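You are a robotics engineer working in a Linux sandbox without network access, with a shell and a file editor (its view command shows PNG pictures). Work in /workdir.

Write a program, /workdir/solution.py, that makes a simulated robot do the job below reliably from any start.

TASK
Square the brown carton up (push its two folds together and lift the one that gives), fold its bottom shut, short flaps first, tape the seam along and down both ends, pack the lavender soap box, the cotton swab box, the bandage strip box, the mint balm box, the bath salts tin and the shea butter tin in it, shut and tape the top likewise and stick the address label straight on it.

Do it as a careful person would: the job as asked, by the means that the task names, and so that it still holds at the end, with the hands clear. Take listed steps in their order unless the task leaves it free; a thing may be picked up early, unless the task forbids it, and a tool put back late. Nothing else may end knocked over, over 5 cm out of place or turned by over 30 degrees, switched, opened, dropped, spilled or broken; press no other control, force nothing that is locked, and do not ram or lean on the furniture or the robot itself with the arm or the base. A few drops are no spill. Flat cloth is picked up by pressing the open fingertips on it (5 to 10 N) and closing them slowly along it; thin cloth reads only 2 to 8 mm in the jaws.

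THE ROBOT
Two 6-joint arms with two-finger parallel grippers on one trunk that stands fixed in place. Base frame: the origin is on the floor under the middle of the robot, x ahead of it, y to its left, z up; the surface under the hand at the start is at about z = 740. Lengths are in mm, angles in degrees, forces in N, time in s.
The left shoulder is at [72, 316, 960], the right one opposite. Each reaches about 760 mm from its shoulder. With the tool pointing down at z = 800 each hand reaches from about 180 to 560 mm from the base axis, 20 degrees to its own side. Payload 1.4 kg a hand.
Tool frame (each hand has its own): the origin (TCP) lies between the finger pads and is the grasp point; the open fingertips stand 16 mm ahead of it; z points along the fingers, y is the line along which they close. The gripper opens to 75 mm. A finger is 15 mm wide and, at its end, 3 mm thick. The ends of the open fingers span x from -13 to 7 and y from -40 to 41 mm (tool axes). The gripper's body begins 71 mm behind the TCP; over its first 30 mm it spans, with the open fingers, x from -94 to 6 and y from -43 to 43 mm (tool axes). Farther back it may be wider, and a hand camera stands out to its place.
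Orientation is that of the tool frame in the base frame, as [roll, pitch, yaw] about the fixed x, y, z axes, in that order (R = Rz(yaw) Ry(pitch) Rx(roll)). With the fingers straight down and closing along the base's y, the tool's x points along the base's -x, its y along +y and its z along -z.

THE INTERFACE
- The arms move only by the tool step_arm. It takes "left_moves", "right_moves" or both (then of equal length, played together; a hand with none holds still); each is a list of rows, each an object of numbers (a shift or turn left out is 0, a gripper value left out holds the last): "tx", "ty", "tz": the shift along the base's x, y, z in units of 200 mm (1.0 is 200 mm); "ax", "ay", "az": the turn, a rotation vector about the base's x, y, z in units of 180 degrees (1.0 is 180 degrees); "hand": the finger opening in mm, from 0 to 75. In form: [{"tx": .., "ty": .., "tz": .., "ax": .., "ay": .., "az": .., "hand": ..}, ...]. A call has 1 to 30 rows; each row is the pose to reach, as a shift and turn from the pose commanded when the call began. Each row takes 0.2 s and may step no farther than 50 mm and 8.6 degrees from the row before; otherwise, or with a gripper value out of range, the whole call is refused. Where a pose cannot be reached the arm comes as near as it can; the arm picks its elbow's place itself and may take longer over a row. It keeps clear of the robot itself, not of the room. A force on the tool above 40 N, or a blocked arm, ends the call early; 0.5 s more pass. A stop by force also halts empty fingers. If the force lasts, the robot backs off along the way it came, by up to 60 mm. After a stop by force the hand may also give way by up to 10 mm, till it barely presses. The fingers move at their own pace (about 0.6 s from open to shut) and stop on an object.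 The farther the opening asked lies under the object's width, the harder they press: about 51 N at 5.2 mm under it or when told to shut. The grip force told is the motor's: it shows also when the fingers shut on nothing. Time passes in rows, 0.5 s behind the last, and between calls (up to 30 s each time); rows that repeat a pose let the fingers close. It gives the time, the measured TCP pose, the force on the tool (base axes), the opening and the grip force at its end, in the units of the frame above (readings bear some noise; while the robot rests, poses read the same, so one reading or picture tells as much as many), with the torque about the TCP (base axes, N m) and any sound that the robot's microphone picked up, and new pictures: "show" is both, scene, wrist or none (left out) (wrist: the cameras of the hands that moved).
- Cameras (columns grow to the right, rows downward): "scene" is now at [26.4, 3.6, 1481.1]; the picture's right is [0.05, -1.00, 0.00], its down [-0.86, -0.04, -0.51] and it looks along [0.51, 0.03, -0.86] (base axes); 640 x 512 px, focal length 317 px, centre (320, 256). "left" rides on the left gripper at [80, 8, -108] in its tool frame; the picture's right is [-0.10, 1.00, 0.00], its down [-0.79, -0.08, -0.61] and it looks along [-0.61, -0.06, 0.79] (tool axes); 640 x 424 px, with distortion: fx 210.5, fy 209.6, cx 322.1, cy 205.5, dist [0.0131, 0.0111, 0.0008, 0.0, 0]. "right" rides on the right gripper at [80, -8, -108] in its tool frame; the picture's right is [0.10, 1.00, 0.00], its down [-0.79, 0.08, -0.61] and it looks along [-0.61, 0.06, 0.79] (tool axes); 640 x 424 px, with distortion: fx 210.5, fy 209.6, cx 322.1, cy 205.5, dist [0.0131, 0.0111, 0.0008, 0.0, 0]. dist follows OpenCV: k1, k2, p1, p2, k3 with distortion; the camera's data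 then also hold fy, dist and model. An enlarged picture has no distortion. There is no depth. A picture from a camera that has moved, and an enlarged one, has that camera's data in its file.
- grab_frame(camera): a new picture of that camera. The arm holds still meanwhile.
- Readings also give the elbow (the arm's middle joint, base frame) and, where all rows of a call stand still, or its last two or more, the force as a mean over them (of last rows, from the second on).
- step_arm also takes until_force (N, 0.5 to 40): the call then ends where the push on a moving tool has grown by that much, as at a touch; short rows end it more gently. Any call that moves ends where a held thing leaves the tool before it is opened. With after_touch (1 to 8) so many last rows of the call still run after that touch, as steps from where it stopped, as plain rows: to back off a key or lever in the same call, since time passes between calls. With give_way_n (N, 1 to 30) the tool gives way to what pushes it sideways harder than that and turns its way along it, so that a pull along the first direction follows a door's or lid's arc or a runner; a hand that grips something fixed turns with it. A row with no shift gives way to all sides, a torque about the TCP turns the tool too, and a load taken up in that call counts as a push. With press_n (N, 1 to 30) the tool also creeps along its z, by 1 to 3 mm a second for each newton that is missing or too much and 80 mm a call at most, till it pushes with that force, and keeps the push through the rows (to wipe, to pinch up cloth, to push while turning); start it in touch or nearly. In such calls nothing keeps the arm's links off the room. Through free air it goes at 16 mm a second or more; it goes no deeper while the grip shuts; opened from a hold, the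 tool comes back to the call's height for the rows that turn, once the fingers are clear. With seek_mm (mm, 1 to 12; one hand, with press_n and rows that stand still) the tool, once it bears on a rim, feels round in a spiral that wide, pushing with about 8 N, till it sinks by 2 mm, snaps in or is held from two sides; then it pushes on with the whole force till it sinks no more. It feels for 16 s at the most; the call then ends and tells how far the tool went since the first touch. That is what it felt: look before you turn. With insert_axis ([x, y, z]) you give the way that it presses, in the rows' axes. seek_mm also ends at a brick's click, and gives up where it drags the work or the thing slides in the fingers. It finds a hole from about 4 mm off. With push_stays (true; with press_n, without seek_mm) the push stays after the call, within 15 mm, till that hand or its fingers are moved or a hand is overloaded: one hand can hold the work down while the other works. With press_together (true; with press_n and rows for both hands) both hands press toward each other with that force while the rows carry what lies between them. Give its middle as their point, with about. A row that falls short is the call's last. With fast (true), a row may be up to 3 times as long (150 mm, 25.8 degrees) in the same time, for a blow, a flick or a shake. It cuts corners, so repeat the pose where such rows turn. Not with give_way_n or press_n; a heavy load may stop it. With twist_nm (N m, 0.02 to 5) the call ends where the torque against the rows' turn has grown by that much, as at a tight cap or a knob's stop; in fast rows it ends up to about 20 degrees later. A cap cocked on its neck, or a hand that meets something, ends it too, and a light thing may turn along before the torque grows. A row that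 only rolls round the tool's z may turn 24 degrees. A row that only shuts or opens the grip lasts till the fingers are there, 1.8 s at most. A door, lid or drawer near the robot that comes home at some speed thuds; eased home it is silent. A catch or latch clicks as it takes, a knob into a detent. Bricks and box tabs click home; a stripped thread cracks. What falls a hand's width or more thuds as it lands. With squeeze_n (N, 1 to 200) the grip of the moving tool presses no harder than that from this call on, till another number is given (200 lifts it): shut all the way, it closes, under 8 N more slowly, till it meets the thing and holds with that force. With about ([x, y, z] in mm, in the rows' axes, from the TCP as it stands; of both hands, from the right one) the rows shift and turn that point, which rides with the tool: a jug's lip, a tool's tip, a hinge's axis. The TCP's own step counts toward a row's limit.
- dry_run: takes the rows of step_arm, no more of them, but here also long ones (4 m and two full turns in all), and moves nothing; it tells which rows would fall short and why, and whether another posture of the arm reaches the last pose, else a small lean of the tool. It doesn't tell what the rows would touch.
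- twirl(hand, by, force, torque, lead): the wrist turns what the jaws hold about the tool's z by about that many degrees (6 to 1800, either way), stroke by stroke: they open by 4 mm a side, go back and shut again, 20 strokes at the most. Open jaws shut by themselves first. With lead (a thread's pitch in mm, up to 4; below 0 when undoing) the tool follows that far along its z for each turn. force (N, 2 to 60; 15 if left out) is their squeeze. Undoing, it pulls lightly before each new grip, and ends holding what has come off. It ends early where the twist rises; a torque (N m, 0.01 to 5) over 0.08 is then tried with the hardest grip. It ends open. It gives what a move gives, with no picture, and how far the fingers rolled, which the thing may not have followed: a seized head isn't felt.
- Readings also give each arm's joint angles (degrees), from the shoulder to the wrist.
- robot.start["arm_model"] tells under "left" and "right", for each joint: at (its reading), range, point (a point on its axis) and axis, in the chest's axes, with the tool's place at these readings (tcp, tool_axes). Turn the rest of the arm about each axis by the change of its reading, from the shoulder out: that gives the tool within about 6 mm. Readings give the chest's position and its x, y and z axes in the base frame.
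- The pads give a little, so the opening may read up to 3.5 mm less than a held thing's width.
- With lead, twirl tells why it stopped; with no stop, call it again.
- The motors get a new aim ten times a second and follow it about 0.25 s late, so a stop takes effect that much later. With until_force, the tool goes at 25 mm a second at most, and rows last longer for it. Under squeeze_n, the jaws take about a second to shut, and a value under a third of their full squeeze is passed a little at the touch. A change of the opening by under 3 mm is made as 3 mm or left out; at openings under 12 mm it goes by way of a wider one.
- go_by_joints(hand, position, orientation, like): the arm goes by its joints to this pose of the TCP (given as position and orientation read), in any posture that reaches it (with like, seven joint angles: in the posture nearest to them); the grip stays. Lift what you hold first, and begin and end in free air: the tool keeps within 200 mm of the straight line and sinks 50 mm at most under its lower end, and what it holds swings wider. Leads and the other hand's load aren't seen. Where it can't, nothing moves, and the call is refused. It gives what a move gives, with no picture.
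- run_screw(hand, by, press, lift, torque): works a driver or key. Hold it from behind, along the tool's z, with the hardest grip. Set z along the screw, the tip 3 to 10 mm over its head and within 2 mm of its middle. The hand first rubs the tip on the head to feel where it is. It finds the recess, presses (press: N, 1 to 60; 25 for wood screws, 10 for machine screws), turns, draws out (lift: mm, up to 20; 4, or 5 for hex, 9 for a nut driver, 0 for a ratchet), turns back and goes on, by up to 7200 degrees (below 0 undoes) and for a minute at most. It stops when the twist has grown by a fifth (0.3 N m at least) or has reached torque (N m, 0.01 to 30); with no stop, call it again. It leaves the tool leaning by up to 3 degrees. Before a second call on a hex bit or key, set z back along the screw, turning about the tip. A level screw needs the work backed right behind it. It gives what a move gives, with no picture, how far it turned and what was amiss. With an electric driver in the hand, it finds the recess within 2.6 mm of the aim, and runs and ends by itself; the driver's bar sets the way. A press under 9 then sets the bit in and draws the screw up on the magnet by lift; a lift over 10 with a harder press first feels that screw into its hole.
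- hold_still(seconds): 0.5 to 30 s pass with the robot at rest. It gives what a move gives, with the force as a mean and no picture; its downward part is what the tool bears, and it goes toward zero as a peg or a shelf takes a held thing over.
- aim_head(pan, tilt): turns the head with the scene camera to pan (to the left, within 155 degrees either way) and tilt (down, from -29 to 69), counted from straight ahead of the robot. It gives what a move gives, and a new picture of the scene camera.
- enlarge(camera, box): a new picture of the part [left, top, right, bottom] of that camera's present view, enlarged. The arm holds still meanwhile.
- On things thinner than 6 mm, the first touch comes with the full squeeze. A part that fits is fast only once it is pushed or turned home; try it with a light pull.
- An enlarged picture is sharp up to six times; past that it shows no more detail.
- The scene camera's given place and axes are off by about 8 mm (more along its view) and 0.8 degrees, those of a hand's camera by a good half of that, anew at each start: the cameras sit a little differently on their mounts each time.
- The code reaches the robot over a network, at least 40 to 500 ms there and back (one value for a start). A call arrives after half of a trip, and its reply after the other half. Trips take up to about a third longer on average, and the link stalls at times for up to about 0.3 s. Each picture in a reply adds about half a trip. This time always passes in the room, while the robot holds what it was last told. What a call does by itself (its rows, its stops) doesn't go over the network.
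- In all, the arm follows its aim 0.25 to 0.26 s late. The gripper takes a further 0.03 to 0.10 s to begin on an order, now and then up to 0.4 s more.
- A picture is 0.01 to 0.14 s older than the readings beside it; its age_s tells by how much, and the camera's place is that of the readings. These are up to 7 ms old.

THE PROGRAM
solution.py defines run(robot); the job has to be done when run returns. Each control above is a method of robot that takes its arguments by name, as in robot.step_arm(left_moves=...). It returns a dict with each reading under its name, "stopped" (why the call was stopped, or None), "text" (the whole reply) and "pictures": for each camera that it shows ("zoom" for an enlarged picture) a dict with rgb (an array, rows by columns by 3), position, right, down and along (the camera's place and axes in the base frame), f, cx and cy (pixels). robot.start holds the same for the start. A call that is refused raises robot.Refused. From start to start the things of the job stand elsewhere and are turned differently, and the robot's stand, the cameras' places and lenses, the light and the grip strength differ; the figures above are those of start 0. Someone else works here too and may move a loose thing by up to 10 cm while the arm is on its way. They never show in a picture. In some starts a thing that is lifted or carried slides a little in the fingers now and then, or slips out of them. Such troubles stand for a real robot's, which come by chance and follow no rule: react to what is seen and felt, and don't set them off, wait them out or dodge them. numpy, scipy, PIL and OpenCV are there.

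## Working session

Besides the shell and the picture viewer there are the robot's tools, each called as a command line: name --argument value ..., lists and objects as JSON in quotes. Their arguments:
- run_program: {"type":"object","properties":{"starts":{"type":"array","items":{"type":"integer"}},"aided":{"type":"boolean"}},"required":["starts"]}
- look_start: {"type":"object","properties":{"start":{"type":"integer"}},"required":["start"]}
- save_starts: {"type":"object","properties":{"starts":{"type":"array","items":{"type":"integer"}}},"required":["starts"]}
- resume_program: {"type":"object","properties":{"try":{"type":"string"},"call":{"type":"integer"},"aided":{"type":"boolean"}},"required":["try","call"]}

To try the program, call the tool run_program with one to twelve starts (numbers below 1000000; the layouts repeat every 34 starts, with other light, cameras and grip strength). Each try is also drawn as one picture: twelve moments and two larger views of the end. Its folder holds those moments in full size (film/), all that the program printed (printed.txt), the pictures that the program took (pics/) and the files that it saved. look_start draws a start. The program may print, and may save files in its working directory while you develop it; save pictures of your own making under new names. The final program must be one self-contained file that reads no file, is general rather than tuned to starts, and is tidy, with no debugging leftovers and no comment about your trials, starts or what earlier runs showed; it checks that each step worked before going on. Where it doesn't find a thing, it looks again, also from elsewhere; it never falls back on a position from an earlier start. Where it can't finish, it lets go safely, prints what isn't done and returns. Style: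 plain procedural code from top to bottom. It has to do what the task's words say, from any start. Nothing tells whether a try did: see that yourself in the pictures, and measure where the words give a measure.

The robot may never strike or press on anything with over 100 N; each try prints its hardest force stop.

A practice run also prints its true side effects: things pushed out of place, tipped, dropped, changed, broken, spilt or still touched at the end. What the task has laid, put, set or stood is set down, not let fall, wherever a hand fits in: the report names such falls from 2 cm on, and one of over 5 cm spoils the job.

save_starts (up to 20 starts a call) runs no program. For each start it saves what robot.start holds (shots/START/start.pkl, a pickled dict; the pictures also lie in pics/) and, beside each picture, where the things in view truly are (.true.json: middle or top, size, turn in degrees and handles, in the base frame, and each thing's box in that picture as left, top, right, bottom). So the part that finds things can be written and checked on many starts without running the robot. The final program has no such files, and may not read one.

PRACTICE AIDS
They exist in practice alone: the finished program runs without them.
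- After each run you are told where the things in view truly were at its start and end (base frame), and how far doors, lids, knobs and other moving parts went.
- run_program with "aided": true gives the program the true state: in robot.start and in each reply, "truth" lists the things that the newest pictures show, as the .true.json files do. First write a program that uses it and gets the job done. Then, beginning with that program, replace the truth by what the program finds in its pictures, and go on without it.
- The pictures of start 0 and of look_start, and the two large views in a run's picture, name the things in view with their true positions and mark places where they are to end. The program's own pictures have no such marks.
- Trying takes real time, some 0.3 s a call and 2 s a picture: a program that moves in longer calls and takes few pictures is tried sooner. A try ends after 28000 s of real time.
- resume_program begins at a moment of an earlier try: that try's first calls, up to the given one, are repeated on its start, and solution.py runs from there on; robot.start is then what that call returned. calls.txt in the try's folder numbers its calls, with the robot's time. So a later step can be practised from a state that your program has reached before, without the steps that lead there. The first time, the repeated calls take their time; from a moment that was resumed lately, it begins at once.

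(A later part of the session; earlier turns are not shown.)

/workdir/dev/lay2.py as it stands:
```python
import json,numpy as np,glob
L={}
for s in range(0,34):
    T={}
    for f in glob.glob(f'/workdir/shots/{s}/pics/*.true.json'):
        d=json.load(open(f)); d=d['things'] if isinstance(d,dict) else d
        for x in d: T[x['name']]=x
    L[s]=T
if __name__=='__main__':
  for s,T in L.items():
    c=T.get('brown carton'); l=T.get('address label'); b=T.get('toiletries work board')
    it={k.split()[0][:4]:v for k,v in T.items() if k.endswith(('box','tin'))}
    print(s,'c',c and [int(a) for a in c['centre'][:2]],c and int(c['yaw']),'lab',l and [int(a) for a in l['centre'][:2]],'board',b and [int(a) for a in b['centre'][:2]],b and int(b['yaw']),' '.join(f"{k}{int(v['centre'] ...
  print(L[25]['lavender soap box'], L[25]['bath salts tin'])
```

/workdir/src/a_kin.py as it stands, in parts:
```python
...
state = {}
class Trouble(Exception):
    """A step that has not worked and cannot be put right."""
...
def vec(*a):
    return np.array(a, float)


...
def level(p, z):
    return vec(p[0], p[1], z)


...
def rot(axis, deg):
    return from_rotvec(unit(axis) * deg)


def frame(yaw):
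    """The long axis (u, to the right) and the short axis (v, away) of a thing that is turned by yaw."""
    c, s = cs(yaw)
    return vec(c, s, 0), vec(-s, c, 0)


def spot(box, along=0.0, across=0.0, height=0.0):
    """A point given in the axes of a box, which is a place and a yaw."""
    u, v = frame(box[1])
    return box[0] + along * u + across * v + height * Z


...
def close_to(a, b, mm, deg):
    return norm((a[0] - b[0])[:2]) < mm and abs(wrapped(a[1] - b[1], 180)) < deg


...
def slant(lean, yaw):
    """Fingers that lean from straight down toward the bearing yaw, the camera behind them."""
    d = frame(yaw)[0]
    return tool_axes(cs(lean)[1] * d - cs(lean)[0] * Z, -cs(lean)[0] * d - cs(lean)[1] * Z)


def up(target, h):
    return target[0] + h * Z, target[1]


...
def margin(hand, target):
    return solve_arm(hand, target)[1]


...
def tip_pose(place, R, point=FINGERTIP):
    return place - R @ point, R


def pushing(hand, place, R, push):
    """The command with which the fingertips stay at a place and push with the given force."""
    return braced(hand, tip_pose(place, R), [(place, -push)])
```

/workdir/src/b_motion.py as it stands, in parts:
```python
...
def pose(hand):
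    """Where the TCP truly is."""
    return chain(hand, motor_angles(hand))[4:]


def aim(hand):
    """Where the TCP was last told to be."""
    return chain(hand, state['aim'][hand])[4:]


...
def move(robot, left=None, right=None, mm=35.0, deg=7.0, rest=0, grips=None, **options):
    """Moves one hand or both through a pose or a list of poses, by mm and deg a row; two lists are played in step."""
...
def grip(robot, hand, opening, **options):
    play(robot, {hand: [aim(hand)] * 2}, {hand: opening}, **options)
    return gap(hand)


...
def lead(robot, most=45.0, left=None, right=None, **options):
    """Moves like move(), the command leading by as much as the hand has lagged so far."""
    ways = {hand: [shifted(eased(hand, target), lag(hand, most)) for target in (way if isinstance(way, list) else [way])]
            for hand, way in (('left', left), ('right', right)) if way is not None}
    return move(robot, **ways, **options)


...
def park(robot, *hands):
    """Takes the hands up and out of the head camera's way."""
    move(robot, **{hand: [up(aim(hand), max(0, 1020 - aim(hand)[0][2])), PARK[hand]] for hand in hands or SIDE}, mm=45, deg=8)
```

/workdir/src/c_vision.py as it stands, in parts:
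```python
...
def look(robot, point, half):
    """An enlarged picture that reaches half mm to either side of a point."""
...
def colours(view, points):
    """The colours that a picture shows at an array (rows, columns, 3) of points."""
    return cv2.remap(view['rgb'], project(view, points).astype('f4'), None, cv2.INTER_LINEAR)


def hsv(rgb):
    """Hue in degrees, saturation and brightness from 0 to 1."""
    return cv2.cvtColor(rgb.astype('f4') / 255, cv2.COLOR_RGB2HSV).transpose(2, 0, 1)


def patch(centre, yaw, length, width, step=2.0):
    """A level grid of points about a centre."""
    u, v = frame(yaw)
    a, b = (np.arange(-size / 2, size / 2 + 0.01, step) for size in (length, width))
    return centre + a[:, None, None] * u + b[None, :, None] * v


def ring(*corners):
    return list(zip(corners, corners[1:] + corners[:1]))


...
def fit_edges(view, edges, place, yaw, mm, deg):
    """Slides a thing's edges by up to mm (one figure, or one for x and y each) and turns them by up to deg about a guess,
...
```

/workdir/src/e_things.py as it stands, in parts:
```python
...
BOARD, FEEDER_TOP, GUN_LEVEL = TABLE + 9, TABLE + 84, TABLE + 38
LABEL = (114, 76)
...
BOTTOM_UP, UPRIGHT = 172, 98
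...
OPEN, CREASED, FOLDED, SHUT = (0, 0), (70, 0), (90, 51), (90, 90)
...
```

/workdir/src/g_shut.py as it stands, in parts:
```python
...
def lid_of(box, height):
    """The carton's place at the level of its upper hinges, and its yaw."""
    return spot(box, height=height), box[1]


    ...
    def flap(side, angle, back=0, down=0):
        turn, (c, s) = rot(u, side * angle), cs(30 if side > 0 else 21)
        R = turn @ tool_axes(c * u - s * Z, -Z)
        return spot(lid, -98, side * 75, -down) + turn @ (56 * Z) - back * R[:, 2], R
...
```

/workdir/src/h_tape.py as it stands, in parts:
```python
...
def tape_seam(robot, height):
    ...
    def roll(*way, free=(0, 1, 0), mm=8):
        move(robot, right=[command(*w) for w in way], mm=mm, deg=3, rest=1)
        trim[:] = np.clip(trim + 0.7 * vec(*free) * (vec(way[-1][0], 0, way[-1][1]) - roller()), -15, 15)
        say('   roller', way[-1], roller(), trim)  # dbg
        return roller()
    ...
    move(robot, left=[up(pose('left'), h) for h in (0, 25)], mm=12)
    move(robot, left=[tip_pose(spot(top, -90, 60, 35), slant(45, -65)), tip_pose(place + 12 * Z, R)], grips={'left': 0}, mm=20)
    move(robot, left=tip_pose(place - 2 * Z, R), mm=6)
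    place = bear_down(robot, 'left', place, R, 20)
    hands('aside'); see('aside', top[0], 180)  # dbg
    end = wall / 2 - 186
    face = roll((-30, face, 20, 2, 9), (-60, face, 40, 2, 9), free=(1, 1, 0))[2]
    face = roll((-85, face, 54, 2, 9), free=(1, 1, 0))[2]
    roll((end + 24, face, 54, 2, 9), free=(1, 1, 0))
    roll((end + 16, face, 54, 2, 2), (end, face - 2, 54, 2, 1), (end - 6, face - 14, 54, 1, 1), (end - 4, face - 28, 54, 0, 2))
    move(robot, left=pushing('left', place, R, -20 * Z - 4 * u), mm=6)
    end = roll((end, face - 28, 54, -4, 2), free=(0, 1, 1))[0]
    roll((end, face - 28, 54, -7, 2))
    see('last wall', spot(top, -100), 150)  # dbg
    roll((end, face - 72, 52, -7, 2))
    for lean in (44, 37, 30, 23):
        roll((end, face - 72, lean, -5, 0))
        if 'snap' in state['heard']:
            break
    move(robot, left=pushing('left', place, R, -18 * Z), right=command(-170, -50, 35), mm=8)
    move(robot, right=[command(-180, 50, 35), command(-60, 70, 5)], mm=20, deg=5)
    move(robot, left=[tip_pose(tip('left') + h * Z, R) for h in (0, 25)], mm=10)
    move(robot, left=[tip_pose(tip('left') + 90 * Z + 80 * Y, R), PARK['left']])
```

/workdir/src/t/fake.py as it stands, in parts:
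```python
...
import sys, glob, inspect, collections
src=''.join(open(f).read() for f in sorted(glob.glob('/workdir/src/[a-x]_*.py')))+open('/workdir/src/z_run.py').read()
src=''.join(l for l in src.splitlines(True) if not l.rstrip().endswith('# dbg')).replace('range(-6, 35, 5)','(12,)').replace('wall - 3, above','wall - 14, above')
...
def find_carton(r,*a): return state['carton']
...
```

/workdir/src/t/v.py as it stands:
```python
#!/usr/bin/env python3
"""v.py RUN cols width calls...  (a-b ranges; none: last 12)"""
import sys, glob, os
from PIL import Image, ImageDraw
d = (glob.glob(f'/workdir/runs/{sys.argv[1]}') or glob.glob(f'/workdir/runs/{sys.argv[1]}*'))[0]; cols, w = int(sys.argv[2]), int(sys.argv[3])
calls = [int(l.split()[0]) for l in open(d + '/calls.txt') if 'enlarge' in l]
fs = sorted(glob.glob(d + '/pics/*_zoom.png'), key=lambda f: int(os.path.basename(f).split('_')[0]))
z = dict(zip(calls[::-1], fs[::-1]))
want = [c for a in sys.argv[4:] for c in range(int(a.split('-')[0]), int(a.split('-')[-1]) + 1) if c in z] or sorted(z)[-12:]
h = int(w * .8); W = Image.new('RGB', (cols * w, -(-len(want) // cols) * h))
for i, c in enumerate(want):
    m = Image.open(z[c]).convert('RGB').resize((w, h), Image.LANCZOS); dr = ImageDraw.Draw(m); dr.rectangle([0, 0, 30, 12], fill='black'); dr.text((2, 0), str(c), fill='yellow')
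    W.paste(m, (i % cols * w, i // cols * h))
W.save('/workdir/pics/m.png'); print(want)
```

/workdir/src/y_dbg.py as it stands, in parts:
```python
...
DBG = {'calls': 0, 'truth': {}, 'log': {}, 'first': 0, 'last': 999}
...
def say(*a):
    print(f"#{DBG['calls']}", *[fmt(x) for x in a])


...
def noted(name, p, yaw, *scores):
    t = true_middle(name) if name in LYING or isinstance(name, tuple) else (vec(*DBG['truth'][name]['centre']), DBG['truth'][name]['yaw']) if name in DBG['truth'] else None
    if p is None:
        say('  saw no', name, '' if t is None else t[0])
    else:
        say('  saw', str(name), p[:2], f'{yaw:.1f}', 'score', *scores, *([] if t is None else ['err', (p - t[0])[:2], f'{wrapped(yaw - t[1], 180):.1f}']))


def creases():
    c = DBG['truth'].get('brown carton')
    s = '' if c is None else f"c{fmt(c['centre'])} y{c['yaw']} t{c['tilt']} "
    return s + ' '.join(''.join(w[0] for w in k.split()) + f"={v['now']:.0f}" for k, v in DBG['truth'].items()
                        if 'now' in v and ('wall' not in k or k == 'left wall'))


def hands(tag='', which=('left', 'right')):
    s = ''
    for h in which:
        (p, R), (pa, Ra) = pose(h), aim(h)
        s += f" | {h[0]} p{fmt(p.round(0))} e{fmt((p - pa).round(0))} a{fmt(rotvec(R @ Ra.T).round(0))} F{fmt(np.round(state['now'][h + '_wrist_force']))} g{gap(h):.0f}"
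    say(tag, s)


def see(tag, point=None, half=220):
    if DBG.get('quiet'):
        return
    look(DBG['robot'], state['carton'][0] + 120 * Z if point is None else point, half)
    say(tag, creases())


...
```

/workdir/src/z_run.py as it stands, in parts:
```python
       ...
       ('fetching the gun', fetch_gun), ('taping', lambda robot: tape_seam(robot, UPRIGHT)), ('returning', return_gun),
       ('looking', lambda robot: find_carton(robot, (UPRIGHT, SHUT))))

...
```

View /workdir/pics/m.png

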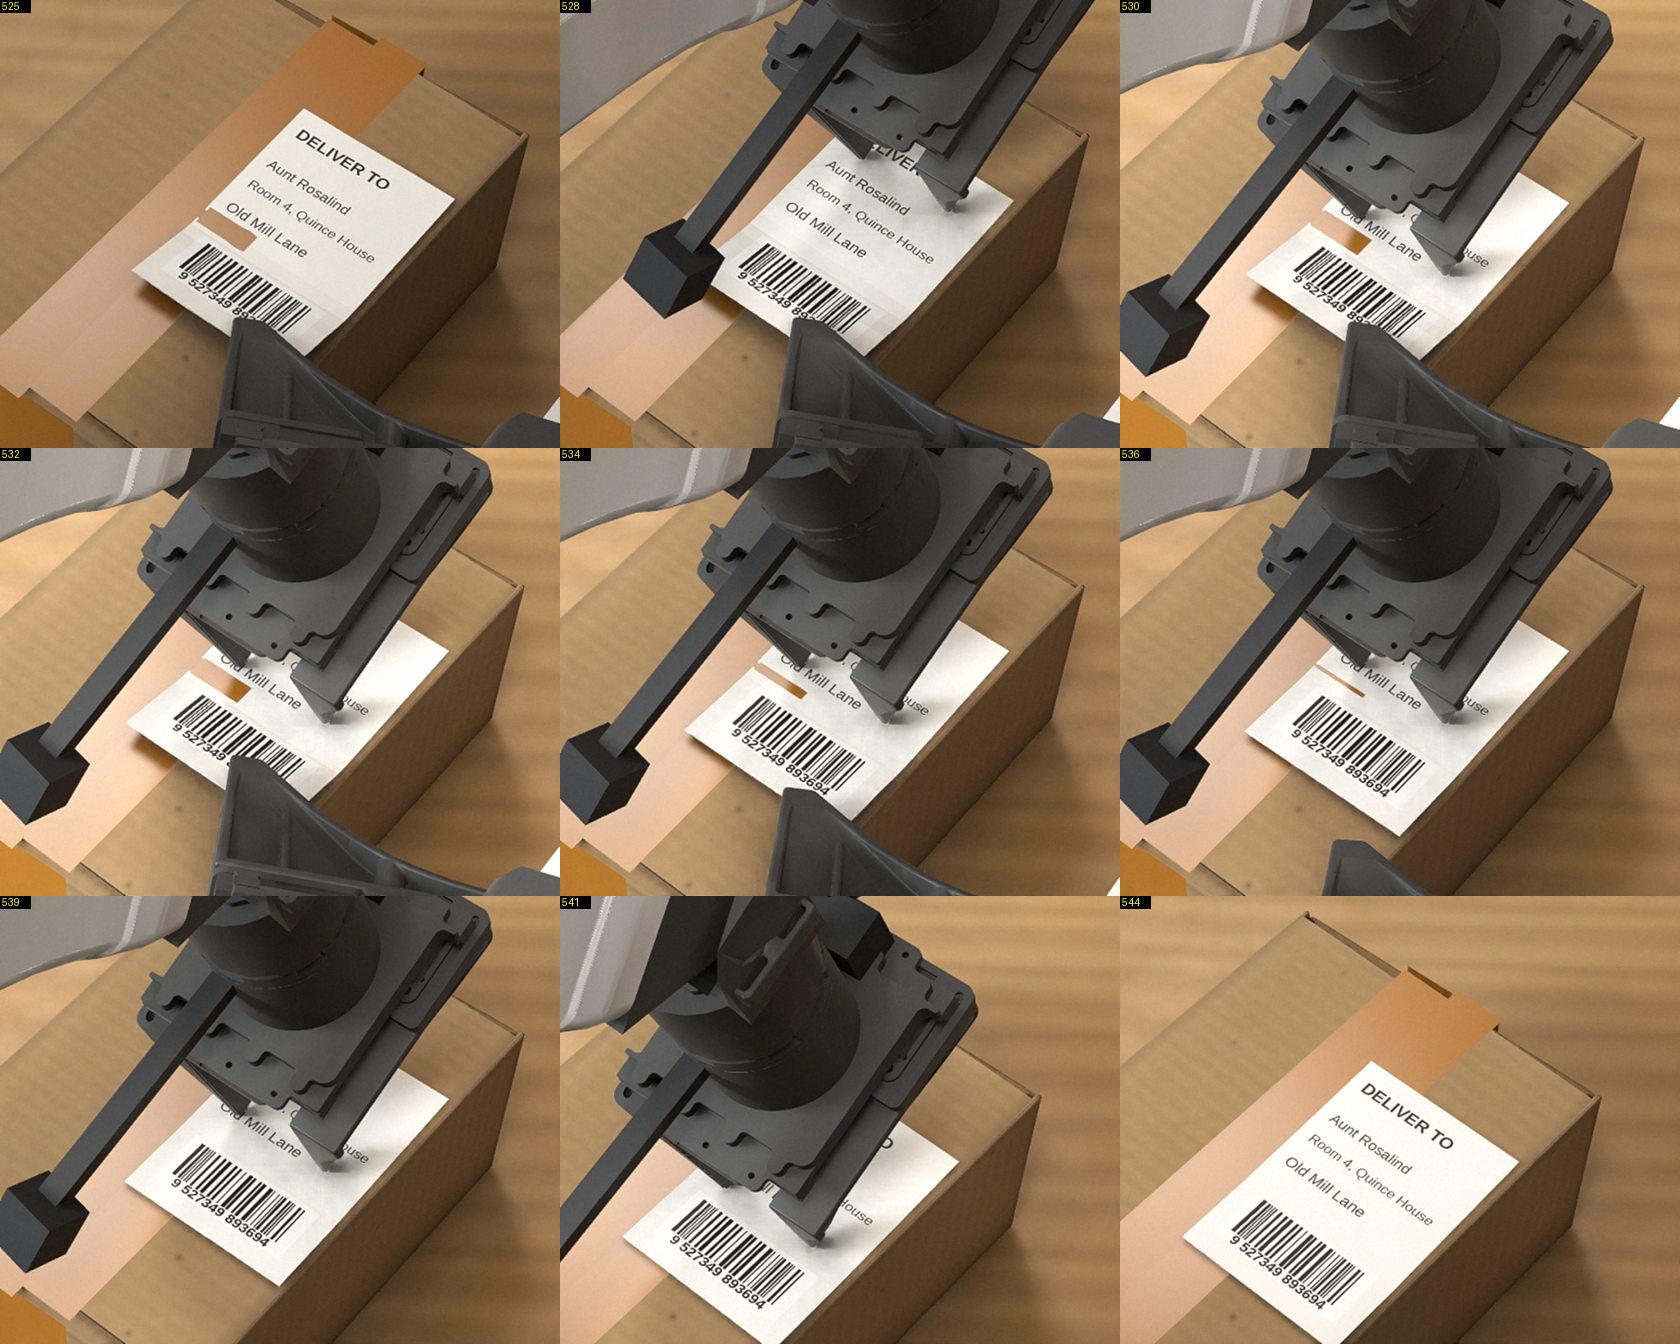

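```bash
cd /workdir; cat > /tmp/x1.py <<'EOF'
LABEL_GRIP = vec(-56, -24, 0)
def label_hold(label, pitch, along=0, above=0, back=0):
    R = rot(frame(label[1])[1], pitch) @ slant(90, label[1] + 30) @ rot(Z, 90)
    return spot(label, *LABEL_GRIP + vec(along, 0, above)) - back * R[:, 2], R
def lab(robot):
    top = lid_of(state['carton'], UPRIGHT + 1)
    goal = spot(top, 0, -34), top[1]
    def at(tag):
        hands(tag, ['right']); look(robot, goal[0] + 10 * Z, 110); say(DBG['truth'].get('address label'), creases()[:30])
    def rub(along, above=0, force=0, drag=0):
        return pushing('left', spot(goal, along, 0, above), slant(22, goal[1]), drag * frame(goal[1])[0] - force * Z)
    def tug():
        for along, above in ((4, 25), (14, 50), (35, 70)):
            move(robot, right=label_hold(goal, 15, along, above), mm=6, rest=2)
            at(f'tug {above}')
    lead(robot, right=[label_hold(goal, 15, along, above) for along, above in ((14, 70), (12, 45), (4, 25), (0, 10))], mm=8, rest=2)
    at('laid')
    move(robot, left=[rub(45, 130), rub(45, 25)], grips={'left': 40})
    move(robot, left=[rub(45), rub(45, 0, 6)], mm=6, rest=3)
    move(robot, left=[rub(45), rub(45, 30)], mm=6)
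    park(robot, 'left')
    at('pressed')
    tug()
    move(robot, right=[label_hold(goal, 15, along, above) for along, above in ((14, 50), (4, 25), (0, 10))], mm=8, rest=2)
    move(robot, left=[rub(0, 130), rub(0, 25)], grips={'left': 40})
    for a in (40, 20, 0):
        move(robot, left=[rub(a, 15), rub(a), rub(a, 0, 8)], mm=6, rest=3)
        move(robot, left=[rub(a), rub(a, 15)], mm=6)
    park(robot, 'left')
    at('pressed')
    tug()
JOB = JOB + (('label', lab), ('label', lab))
EOF
src/mk.py from=073_start28:22 /tmp/x1.py
```

```text
resume 073_start28 call 523
```

resume_program --try "073_start28" --call 523 --aided true

```text
start 28: the program ran to its end; ended at 1151 s after 30 calls; force stops 0; side effects: cp label is still touched; picture: runs/076_start28/film.png
truly, at the start (base frame, mm): brown carton middle [501.0, 24.0, 742.0], turned -97.0 degrees; lavender soap box middle [563.0, 250.0, 763.0], turned -169.0 degrees; brown carton inside top [459.0, 30.0, 818.0], turned -97.0 degrees; cotton swab box middle [455.0, 229.0, 764.0], turned -169.0 degrees; bandage strip box middle [547.0, 333.0, 762.0], turned -169.0 degrees; mint balm box middle [439.0, 312.0, 766.0], turned -169.0 degrees; bath salts tin middle [532.0, 412.0, 773.0], turned -169.0 degrees; shea butter tin middle [424.0, 391.0, 766.0], turned -169.0 degrees; address label middle [593.0, -451.0, 824.0], turned -89.0 degrees; brown carton back bottom flap middle [397.0, -114.0, 751.0], turned to 0.0 degrees (shut 90.0, open 0.0); brown carton front bottom flap middle [416.0, 35.0, 742.0], turned to 0.0 degrees (shut 90.0, open 0.0); brown carton right bottom flap middle [396.0, -149.0, 744.0], turned to -0.0 degrees (shut 90.0, open 0.0); brown carton left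 bottom flap middle [424.0, 70.0, 748.0], turned to 0.0 degrees (shut 90.0, open 0.0); brown carton back wall middle [482.0, -124.0, 751.0], turned to 178.0 degrees (shut 90.0, open 0.0); brown carton left wall middle [506.0, 59.0, 748.0], turned to 2.0 degrees (shut 90.0, open 0.0); brown carton back top flap middle [568.0, -135.0, 751.0], turned to 0.0 degrees (shut 90.0, open 0.0)
truly, at the end (base frame, mm): brown carton middle [533.0, 34.0, 790.0], turned -42.0 degrees; address label middle [498.0, -76.0, 885.0], turned -129.0 degrees; brown carton back top flap middle [461.0, -56.0, 838.0], turned to 90.2 degrees (shut 90.0, open 0.0); brown carton left top flap middle [431.0, 25.0, 834.0], turned to 89.8 degrees (shut 90.0, open 0.0); brown carton front top flap middle [508.0, 5.0, 838.0], turned to 90.2 degrees (shut 90.0, open 0.0); brown carton right top flap middle [539.0, -76.0, 834.0], turned to 89.9 degrees (shut 90.0, open 0.0); brown carton back wall middle [436.0, -85.0, 790.0], turned to 92.4 degrees (shut 90.0, open 0.0); brown carton left wall middle [401.0, 49.0, 790.0], turned to 87.6 degrees (shut 90.0, open 0.0); brown carton right wall middle [568.0, -100.0, 790.0], turned to 87.6 degrees (shut 90.0, open 0.0); red tape gun middle [449.0, -375.0, 778.0], turned -91.0 degrees; packing work board middle [567.0, -388.0, 744.0], turned -89.0 degrees; toiletries work board middle [492.0, 328.0, 744.0], turned -169.0 degrees; carton leaflet middle [870.0, 29.0, 873.0], turned -104.0 degrees; label feeder middle [619.0, -451.0, 786.0], turned -89.0 degrees
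truly, parts that move: brown carton back bottom flap turns from 90 (shut) to 0 (open) degrees: 0 at the start, 0 to 0 on the way, 0 at the end; brown carton front bottom flap turns from 90 (shut) to 0 (open) degrees: 0 at the start, 0 to 0 on the way, 0 at the end; brown carton right bottom flap turns from 90 (shut) to 0 (open) degrees: -0 at the start, -0 to -0 on the way, -0 at the end; brown carton left bottom flap turns from 90 (shut) to 0 (open) degrees: 0 at the start, 0 to 0 on the way, 0 at the end; brown carton back wall turns from 90 (shut) to 0 (open) degrees: 178 at the start, 92.4 to 178 on the way, 92.4 at the end; brown carton left wall turns from 90 (shut) to 0 (open) degrees: 2 at the start, 2 to 87.6 on the way, 87.6 at the end; brown carton back top flap turns from 90 (shut) to 0 (open) degrees: 0 at the start, 0 to 90.2 on the way, 90.2 at the end; brown carton left top flap turns from 90 (shut) to 0 (open) degrees: 90 at the start, 89.8 to 90 on the way, 89.8 at the end
== stage 22 label call 523 t=1093
#524 laid  | r p[421 -37 849] e[1 1 1] a[0 -0 0] F[0 -0 3] g0
#525 [476 -59 845] y-129.0 t2 c[540 35 790] y-40.0 t90 btf=9
#529 pressed  | r p[421 -37 849] e[1 1 1] a[0 -0 0] F[-0 -1 -0] g0
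#530 [476 -59 845] y-129.0 t2 c[540 35 790] y-40.0 t90 btf=9
#531 tug 25  | r p[425 -40 865] e[1 -1 1] a[0 -0 -0] F[1 1 -3] g0
#532 [477 -59 853] y-129.0 t24 c[540 35 790] y-40.0 t90 btf=9
#533 tug 50  | r p[432 -47 888] e[1 -1 -1] a[-0 -0 0] F[2 1 -2] g0
#534 [482 -64 865] y-129.0 t28 c[537 35 790] y-41.0 t90 btf=9
#535 tug 70  | r p[448 -59 909] e[1 0 -0] a[-0 -0 0] F[0 0 -2] g0
#536 [497 -75 884] y-130.0 t30 c[537 35 790] y-41.0 t90 btf=9
#545 pressed  | r p[422 -36 849] e[1 1 0] a[0 0 0] F[-0 -0 0] g0
#546 [477 -57 846] y-128.0 t2 c[537 35 790] y-41.0 t90 btf=9
#547 tug 25  | r p[425 -39 865] e[2 0 1] a[0 -0 0] F[1 0 -1] g0
#548 [478 -58 853] y-128.0 t23 c[536 35 790] y-41.0 t90 btf=9
#549 tug 50  | r p[432 -46 888] e[1 0 -1] a[-0 0 0] F[1 2 -2] g0
#550 [481 -63 864] y-128.0 t28 c[533 34 790] y-42.0 t90 btf=9
#551 tug 70  | r p[449 -59 910] e[1 -0 1] a[0 -1 0] F[0 1 -3] g0
#552 [498 -76 885] y-129.0 t30 c[533 34 790] y-42.0 t90 btf=9
== stage 23 end call 553 t=1151
```

```bash
cd /workdir; python3 src/t/v.py 076 3 520
```

```text
[525, 530, 532, 534, 536, 546, 548, 550, 552]
```

View /workdir/pics/m.png

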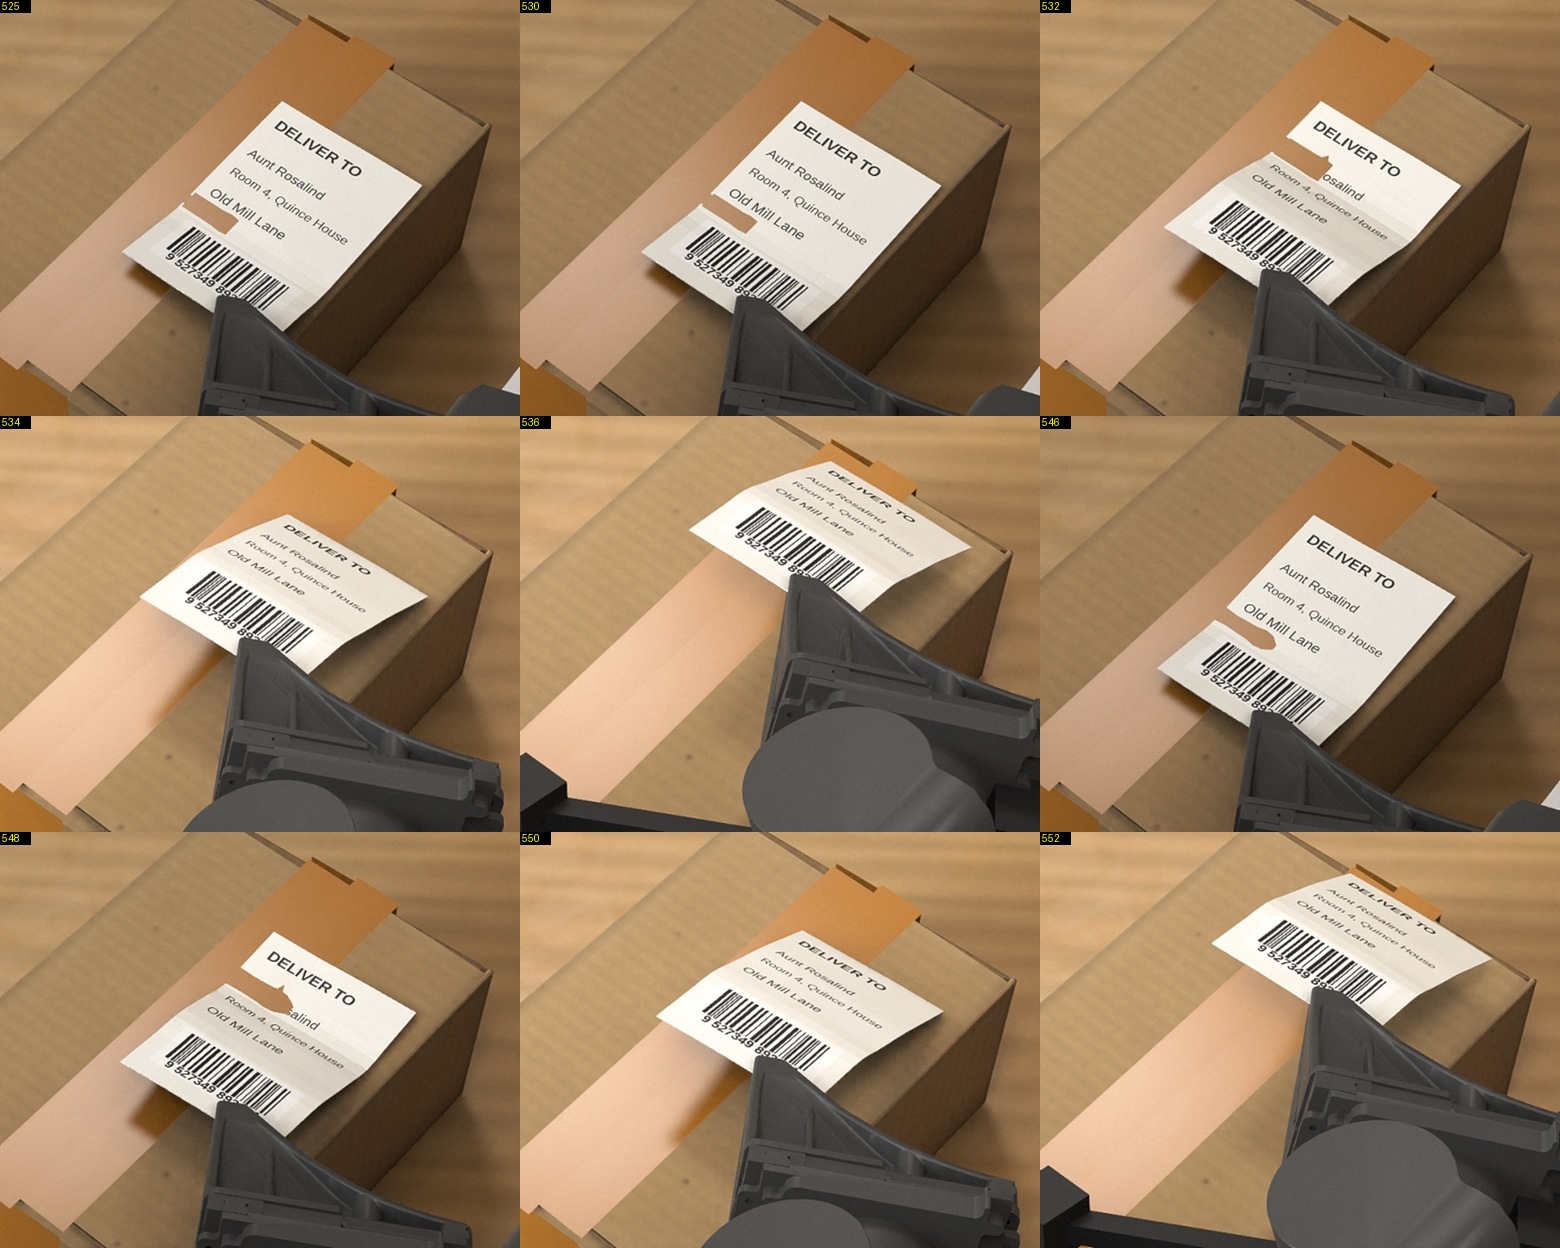

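```bash
cd /workdir
cat > src/k_label.py <<'EOF'
# ---------------------------------------------------------------- labelling

def label_hold(label, pitch, along=0, above=0, back=0):
    """The right hand's pose with the near end of a label between its fingers, which close from above and below."""
    R = rot(frame(label[1])[1], pitch) @ slant(90, label[1] + 30) @ rot(Z, 90)
    return spot(label, along - 56, -24, above) - back * R[:, 2], R


def least_pitch(label, least):
    poses = ((0, 0, 0), (0, 0, 50), (14, 70, 0))
    return next((pitch for pitch in range(least, 36, 2) if all(margin('right', label_hold(label, pitch, *p)) > 3 for p in poses)), 36)


def white_share(view, points):
    _, saturation, brightness = hsv(colours(view, points))
    return np.mean((saturation < 0.25) & (brightness > 0.55))


def take_label(robot):
    """Pinches the end of the label that stands out from the feeder, and peels it off."""
    for _ in range(3):
        label = state['label'] = find_label(robot, state['label'][0], 30)
        pitch = least_pitch(label, 8)
        rise = 0.4 * pitch
        move(robot, right=[label_hold(label, pitch + 10, 0, 120, 60), label_hold(label, pitch, 0, rise, 50)], grips={'right': 32}, rest=1)
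        if close_to(find_label(robot, label[0], 20), label, 4, 3):
            lead(robot, 8, right=label_hold(label, pitch, 0, rise), mm=10, rest=2)
            grip(robot, 'right', 0, squeeze_n=40)
            hands('label', ['right']); say(pitch)  # dbg
            move(robot, right=[label_hold(label, pitch, 0, *way) for way in ((25, 5), (50, 20), (110, 50))], mm=8, rest=1)
            move(robot, right=label_hold((label[0] + 150 * Y, label[1]), pitch, 0, 140), mm=25, rest=1)
            if white_share(look(robot, label[0], 120), patch(spot(label, 20, -10), label[1], 50, 40)) < 0.3:
                return
        grip(robot, 'right', 32)
        move(robot, right=label_hold(label, pitch, 0, max(rise, aim('right')[0][2] - FEEDER_TOP), 50))
        park(robot, 'right')
    raise Trouble('the label does not come off its feeder')


def label_on_top(robot, guess, length):
    """Place and yaw of the label on the carton, from so much of its length as lies flat; None if it does not show."""
    a, b = LABEL[0] / 2, LABEL[1] / 2
    edges = ring((a - length, -b, guess[0][2]), (a, -b, guess[0][2]), (a, b, guess[0][2]), (a - length, b, guess[0][2]))
    view = look(robot, guess[0], 130)
    place, yaw, score = fit_edges(view, edges[:4 if length == LABEL[0] else 3], *guess, 25, 20)
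    found = level(place, guess[0][2]), yaw
    white = white_share(view, patch(spot(found, 20), yaw, 60, 60))
    noted('address label', place, yaw - 90, score, white)  # dbg
    return found if score > 0.55 and white > 0.6 else None


def label_place(robot):
    """The middle of the near long flap."""
    box = find_carton(robot, (UPRIGHT, SHUT), 30, 10)
    return spot(box, 0, -35, UPRIGHT + 2), box[1]


def stick_label(robot):
    """Lays the label down from its far end, dabs it on while the right hand lets go, and then dabs it all over."""
    def dab(places, stay=False):
        way = [pushing('left', spot(goal, along, 0, above), slant(22, goal[1]), -force * Z)
               for along in places for above, force in ((14, 0), (0, 0), (0, 9), (0, 9), (0, 0), (14, 0))]
        for i in range(0, len(way), 6):
            move(robot, left=way[i:i + 3], mm=8, rest=3)
            if not (stay and i + 6 == len(way)):
                move(robot, left=way[i + 4:i + 6], mm=8)
    take_label(robot)
    goal = held = label_place(robot)
    pitch = least_pitch(goal, 14)
    lowering = [(14, 75), (12, 45), (4, 25), (0, 8 + pitch / 7)]
    for last in (False, False, True):
        move(robot, right=[label_hold(held, pitch, 14, 130), label_hold(held, pitch, *lowering[0])], mm=25, deg=6, rest=1)
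        lead(robot, 8, right=[label_hold(held, pitch, *way) for way in lowering], mm=8, rest=2)
        seen = label_on_top(robot, goal, 76)
        if seen is None:
            raise Trouble('the label is no longer in the fingers')
        if last or close_to(seen, goal, 9, 3):
            break
        move(robot, right=[label_hold(held, pitch, *way) for way in lowering[::-1] + [(30, 100)]], mm=8)
        move(robot, right=label_hold((held[0] - 200 * Y, held[1]), pitch, 30, 130), mm=25)
        goal = label_place(robot)
        turn = goal[1] - seen[1]
        held = goal[0] + rot(Z, turn) @ (held[0] - seen[0]), held[1] + turn
    move(robot, left=[tip_pose(spot(goal, 45, 0, above), slant(22, goal[1])) for above in (130, 30)], grips={'left': 44})
    dab((46, 28, 6), stay=True)
    grip(robot, 'right', 8)
    move(robot, right=[label_hold(held, pitch, 0, 10, 18), label_hold(held, pitch, 0, 14, 50)], mm=5)
    move(robot, right=label_hold(held, pitch, 0, 60, 80))
    park(robot, 'right')
    move(robot, left=[up(pose('left'), h) for h in (0, 14)], mm=8)
    dab((-10, -28, -46))
    grip(robot, 'left', 0)
    dab((-38, 0, 38))
    park(robot, 'left')
    goal = label_place(robot)
    seen = label_on_top(robot, goal, LABEL[0])
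    say('label', DBG['truth'].get('address label'), creases())  # dbg
    if seen is None or not close_to(seen, goal, 25, 7):
        raise Trouble('the label does not lie straight')


EOF
python3 - <<'EOF'
p='/workdir/src/h_tape.py'; s=open(p).read()
old=s[s.index("    roll((end + 24, face, 54, 2, 9), free=(1, 1, 0))"):s.index("    move(robot, left=pushing('left', place, R, -18 * Z), right=")]
new='''    roll((end + 26, face, 54, 2, 8), free=(1, 1, 0))
    for along in end + vec(20, 15, 10, 5, 0):
        if roll((along, face, 54, 1, 6))[2] < face - 8:
            break
    roll((end, face - 14, 54, 0, 2), (end - 2, face - 24, 54, 0, 1), free=(0, 1, 1))
    move(robot, left=pushing('left', place, R, -20 * Z - 4 * u), mm=6)
    end = roll((end, face - 24, 54, -4, 1), free=(0, 1, 1))[0]
    roll((end, face - 24, 54, -7, 1))
    see('last wall', spot(top, -100), 150)  # dbg
    roll((end, face - 40, 54, -7, 2), (end, face - 70, 52, -7, 2))
    state['heard'] = ''
    for lean in (44, 37, 30, 23):
        roll((end, face - 70, lean, -5, 0))
        if 'snap' in state['heard']:
            break
'''
s=s.replace(old,new); open(p,'w').write(s)
p='/workdir/src/z_run.py'; s=open(p).read()
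s=s.replace("('looking', lambda robot: find_carton(robot, (UPRIGHT, SHUT))))","('labelling', stick_label))"); open(p,'w').write(s)
EOF
cat > src/t/fake_extra.py <<'EOF'
def find_label(r,*a): return state['label']
white_share=lambda *a:0
def label_on_top(r,g,l): return g
EOF
time python3 src/t/fake.py all 13-20; src/mk.py from=069_start28:18
```

```text
t 366.99999999999307
13:check:                                                                    r card    n= 1 15:3
13:park:**{hand: [up(aim(hand), max(0, 1020 - aim(hand)[0][2])), PAR         eased r   n= 3 28:-6 26:-6 21:-5
15:fold_long_flaps:right=[press(160), press(100)], left=[flap(near, 0, 90, - eased r   n=21 28:-13 26:-11 21:-9 29:-9 12:-8
15:park:**{hand: [up(aim(hand), max(0, 1020 - aim(hand)[0][2])), PAR         eased r   n= 4 28:-8 26:-6 29:-6 21:-5
16:check:                                                                    r card    n=10 30:-26 13:-26 25:-26 15:-20 19:-11
16:park:**{hand: [up(aim(hand), max(0, 1020 - aim(hand)[0][2])), PAR         eased r   n=27 5:-6 12:-6 23:-6 3:-6 17:-6
16:touch:ng(hand, spot(now, -s * (118 + off), 0, height + above), R,         eased r   n= 7 26:-13 21:-11 28:-9 20:-8 12:-8
17:check:                                                                    r feeder  n=34 15:4 13:4 25:4 30:4 4:4
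17:park:**{hand: [up(aim(hand), max(0, 1020 - aim(hand)[0][2])), PAR         eased r   n= 1 28:-5
18:check:                                                                    r card    n=12 13:-29 25:-29 15:-28 30:-27 19:-22
19:check:                                                                    r feeder  n=34 15:4 13:4 25:4 30:4 4:4
19:park:**{hand: [up(aim(hand), max(0, 1020 - aim(hand)[0][2])), PAR         eased r   n=15 28:-15 29:-13 26:-12 9:-11 31:-11
20:dab:ng('left', spot(goal, along, 0, above), slant(22, goal[1]),           eased l   n= 2 28:-7 29:-5
20:park:**{hand: [up(aim(hand), max(0, 1020 - aim(hand)[0][2])), PAR         eased l   n=34 5:-16 0:-15 1:-15 4:-15 7:-15
20:stick_label:8, right=[label_hold(held, pitch, *way) for way in lowering]  eased r   n=34 19:-44 22:-43 15:-42 2:-39 6:-39
20:stick_label:left=[tip_pose(spot(goal, 45, 0, above), slant(22, goal[1]))  eased l   n=34 28:-17 29:-15 9:-14 0:-14 1:-14
20:stick_label:right=[label_hold(held, pitch, 0, 10, 18), label_hold(held,   eased r   n=34 19:-58 22:-57 15:-55 2:-51 6:-51
20:stick_label:right=[label_hold(held, pitch, 14, 130), label_hold(held, pi  eased r   n=34 19:-40 22:-39 15:-38 2:-35 6:-35
20:stick_label:right=label_hold(held, pitch, 0, 60, 80))                     eased r   n=34 15:-64 22:-62 19:-61 2:-60 6:-60
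20:take_label:right=[label_hold(label, pitch + 10, 0, 120, 60), label_hold   eased r   n= 1 15:-14
20:take_label:right=[label_hold(label, pitch, 0, *way) for way in ((25, 5)   reach r   n= 3 15:-9 13:-6 25:-6
20:take_label:right=label_hold((label[0] + 150 * Y, label[1]), pitch, 0, 1   reach r   n= 1 15:-1
resume 069_start28 call 442
real	1m9.294s
user	1m9.147s
sys	0m0.121s
```

resume_program --try "069_start28" --call 442 --aided true

```text
start 28: the program ran to its end; ended at 1091 s after 77 calls; force stops 0; side effects: cp label is still touched; picture: runs/077_start28/film.png
truly, at the start (base frame, mm): brown carton middle [501.0, 24.0, 742.0], turned -97.0 degrees; lavender soap box middle [563.0, 250.0, 763.0], turned -169.0 degrees; brown carton inside top [459.0, 30.0, 818.0], turned -97.0 degrees; cotton swab box middle [455.0, 229.0, 764.0], turned -169.0 degrees; bandage strip box middle [547.0, 333.0, 762.0], turned -169.0 degrees; mint balm box middle [439.0, 312.0, 766.0], turned -169.0 degrees; bath salts tin middle [532.0, 412.0, 773.0], turned -169.0 degrees; shea butter tin middle [424.0, 391.0, 766.0], turned -169.0 degrees; address label middle [593.0, -451.0, 824.0], turned -89.0 degrees; brown carton back bottom flap middle [397.0, -114.0, 751.0], turned to 0.0 degrees (shut 90.0, open 0.0); brown carton front bottom flap middle [416.0, 35.0, 742.0], turned to 0.0 degrees (shut 90.0, open 0.0); brown carton right bottom flap middle [396.0, -149.0, 744.0], turned to -0.0 degrees (shut 90.0, open 0.0); brown carton left bottom flap middle [424.0, 70.0, 748.0], turned to 0.0 degrees (shut 90.0, open 0.0); brown carton back wall middle [482.0, -124.0, 751.0], turned to 178.0 degrees (shut 90.0, open 0.0); brown carton left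 wall middle [506.0, 59.0, 748.0], turned to 2.0 degrees (shut 90.0, open 0.0); brown carton back top flap middle [568.0, -135.0, 751.0], turned to 0.0 degrees (shut 90.0, open 0.0)
truly, at the end (base frame, mm): brown carton middle [540.0, 35.0, 790.0], turned -39.0 degrees; address label middle [480.0, -50.0, 854.0], turned -121.0 degrees; brown carton back top flap middle [471.0, -59.0, 838.0], turned to 90.3 degrees (shut 90.0, open 0.0); brown carton left top flap middle [437.0, 21.0, 834.0], turned to 90.0 degrees (shut 90.0, open 0.0); brown carton back wall middle [447.0, -88.0, 790.0], turned to 92.4 degrees (shut 90.0, open 0.0); brown carton front top flap middle [516.0, 5.0, 838.0], turned to 90.3 degrees (shut 90.0, open 0.0); brown carton left wall middle [407.0, 44.0, 790.0], turned to 87.6 degrees (shut 90.0, open 0.0); brown carton left bottom flap middle [437.0, 21.0, 745.0], turned to 89.7 degrees (shut 90.0, open 0.0); brown carton right top flap middle [549.0, -75.0, 834.0], turned to 90.0 degrees (shut 90.0, open 0.0); brown carton right wall middle [580.0, -98.0, 790.0], turned to 87.6 degrees (shut 90.0, open 0.0); red tape gun middle [563.0, -324.0, 778.0], turned -1.0 degrees; toiletries work board middle [492.0, 328.0, 744.0], turned -169.0 degrees; packing work board middle [567.0, -388.0, 744.0], turned -89.0 degrees; carton leaflet middle [870.0, 29.0, 873.0], turned -104.0 degrees
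truly, parts that move: brown carton back bottom flap turns from 90 (shut) to 0 (open) degrees: 0 at the start, 0 to 0 on the way, 0 at the end; brown carton front bottom flap turns from 90 (shut) to 0 (open) degrees: 0 at the start, 0 to 90.2 on the way, 90 at the end; brown carton right bottom flap turns from 90 (shut) to 0 (open) degrees: -0 at the start, -0 to -0 on the way, -0 at the end; brown carton left bottom flap turns from 90 (shut) to 0 (open) degrees: 0 at the start, 0 to 89.7 on the way, 89.7 at the end; brown carton back wall turns from 90 (shut) to 0 (open) degrees: 178 at the start, 92.4 to 178 on the way, 92.4 at the end; brown carton left wall turns from 90 (shut) to 0 (open) degrees: 2 at the start, 2 to 87.6 on the way, 87.6 at the end; brown carton back top flap turns from 90 (shut) to 0 (open) degrees: 0 at the start, 0 to 90.3 on the way, 90.3 at the end; brown carton left top flap turns from 90 (shut) to 0 (open) degrees: -0.7 at the start, -0.7 to 107.5 on the way, 90 at the end
] [118.8 4 -9.6] [1 -4.9 -1.1]
#455    roller [116.9 -6 0 2.5 -2] [119.5 4.1 4] [1 -7.7 -1.1]
#456    roller [116.9 -1 0 2.5 -2] [115.2 1.2 9.6] [1 -8.6 -1.1]
#457    roller [116.9 4 0 2.5 -2] [104.6 -1.4 12.9] [1 -7.6 -1.1]
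#458   !!  rip
#458    roller [104.6 9.9 0 2 8] [91.5 -8 9.8] [1 -2 -1.1]
#459   !!  rip
#459    roller [85.5 9.8 0 2 9] [75 -2.8 9.4] [1 0 -1.1]
#460 top c[539 34 790] y-40.0 t90 ltf=90 lw=88 ftf=90 btf=90 fbf=90
#461   !!  rip
#461    roller [49.9 9.4 0 2 9] [40 0 9.5] [7.9 -0 -1.1]
#462   !!  rip
#462    roller [5.9 9.4 5 2 9] [1.8 0.1 9] [10.7 -0.1 -1.1]
#467 aside  | l p[503 62 843] e[23 -31 41] a[-11 -8 -4] F[1 0 22] g0 | r p[521 -38 1033] e[8 1 25] a[2 -4 -0] F[3 -0 4] g22
#468 aside c[539 34 790] y-40.0 t90 ftf=90 ltf=90 lw=88 btf=90 fbf=90 lbf=90
#469   !!  rip, rip, rip
#469    roller [-60 9.4 40 2 9] [-59.7 4.1 6.5] [10.5 -2.9 -1.1]
#470   !!  rip, rip
#470    roller [-85 6.5 54 2 9] [-82.6 2.9 6] [8.8 -5 -1.1]
#471   !!  rip
#471    roller [-100.1 6 54 2 8] [-99.2 0.8 6.4] [8.2 -5.6 -1.1]
#472    roller [-106.1 6 54 1 6] [-103 -0.8 7.1] [8.2 -5 -1.1]
#473    roller [-111.1 6 54 1 6] [-107.7 -1.1 7.5] [8.2 -4.2 -1.1]
#474    roller [-116.1 6 54 1 6] [-111.7 -0.7 7.2] [8.2 -3.8 -1.1]
#475    roller [-121.1 6 54 1 6] [-129.9 -12.3 -21.3] [8.2 4.8 -1.1]
#476    roller [-128.1 -18 54 0 1] [-125.7 4 -25.7] [8.2 2.1 4.2]
#478   !!  rip
#478    roller [-126.1 -18 54 -4 1] [-120.9 0.9 -20.9] [8.2 1.4 6.3]
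#479   !!  rip
#479    roller [-120.9 -18 54 -7 1] [-117.6 1.2 -19.5] [8.2 0.6 6.3]
#480 last wall c[539 34 790] y-40.0 t90 ftf=90 ltf=90 lw=88 btf=90 fbf=90 lbf=90
#481   !!  rip, snap, rip
#481    roller [-120.9 -64 52 -7 2] [-117.5 -0.4 -66.1] [8.2 0.9 6.3]
#482   !!  snap
#482    roller [-120.9 -64 44 -5 0] [-117.9 2.2 -60.9] [8.2 -0.6 6.3]
== stage 19 returning call 487 t=1027
#494   saw red tape gun [468.4 -378.5] -89.1 score 0.70 1.00 err [4.4 0.5] 0.9
#496   handle 1.00 0.00
#506   saw red tape gun [568.9 -323.3] -2.3 score 0.70 1.00
== stage 20 labelling call 507 t=1069
#508   saw address label [597.9 -449.5] -89.6 score 0.88 err [4.9 1.5] -0.6
#510   saw address label [597.9 -449.5] -89.6 score 0.87 err [4.9 1.5] -0.6
#512 label  | r p[541 -474 828] e[1 -0 2] a[-0 -0 -0] F[1 -1 0] g0
#512 8
#516   saw (98, (90, 90)) [499.3 -26.4] -39.6 score 0.57 err [7.5 -2.9] 0.4
#519   saw address label [484.6 -51] -114.5 score 0.54 0.92 err [4.6 -1] 6.5
Stopped at labelling: the label is no longer in the fingers. Not done: labelling.
```

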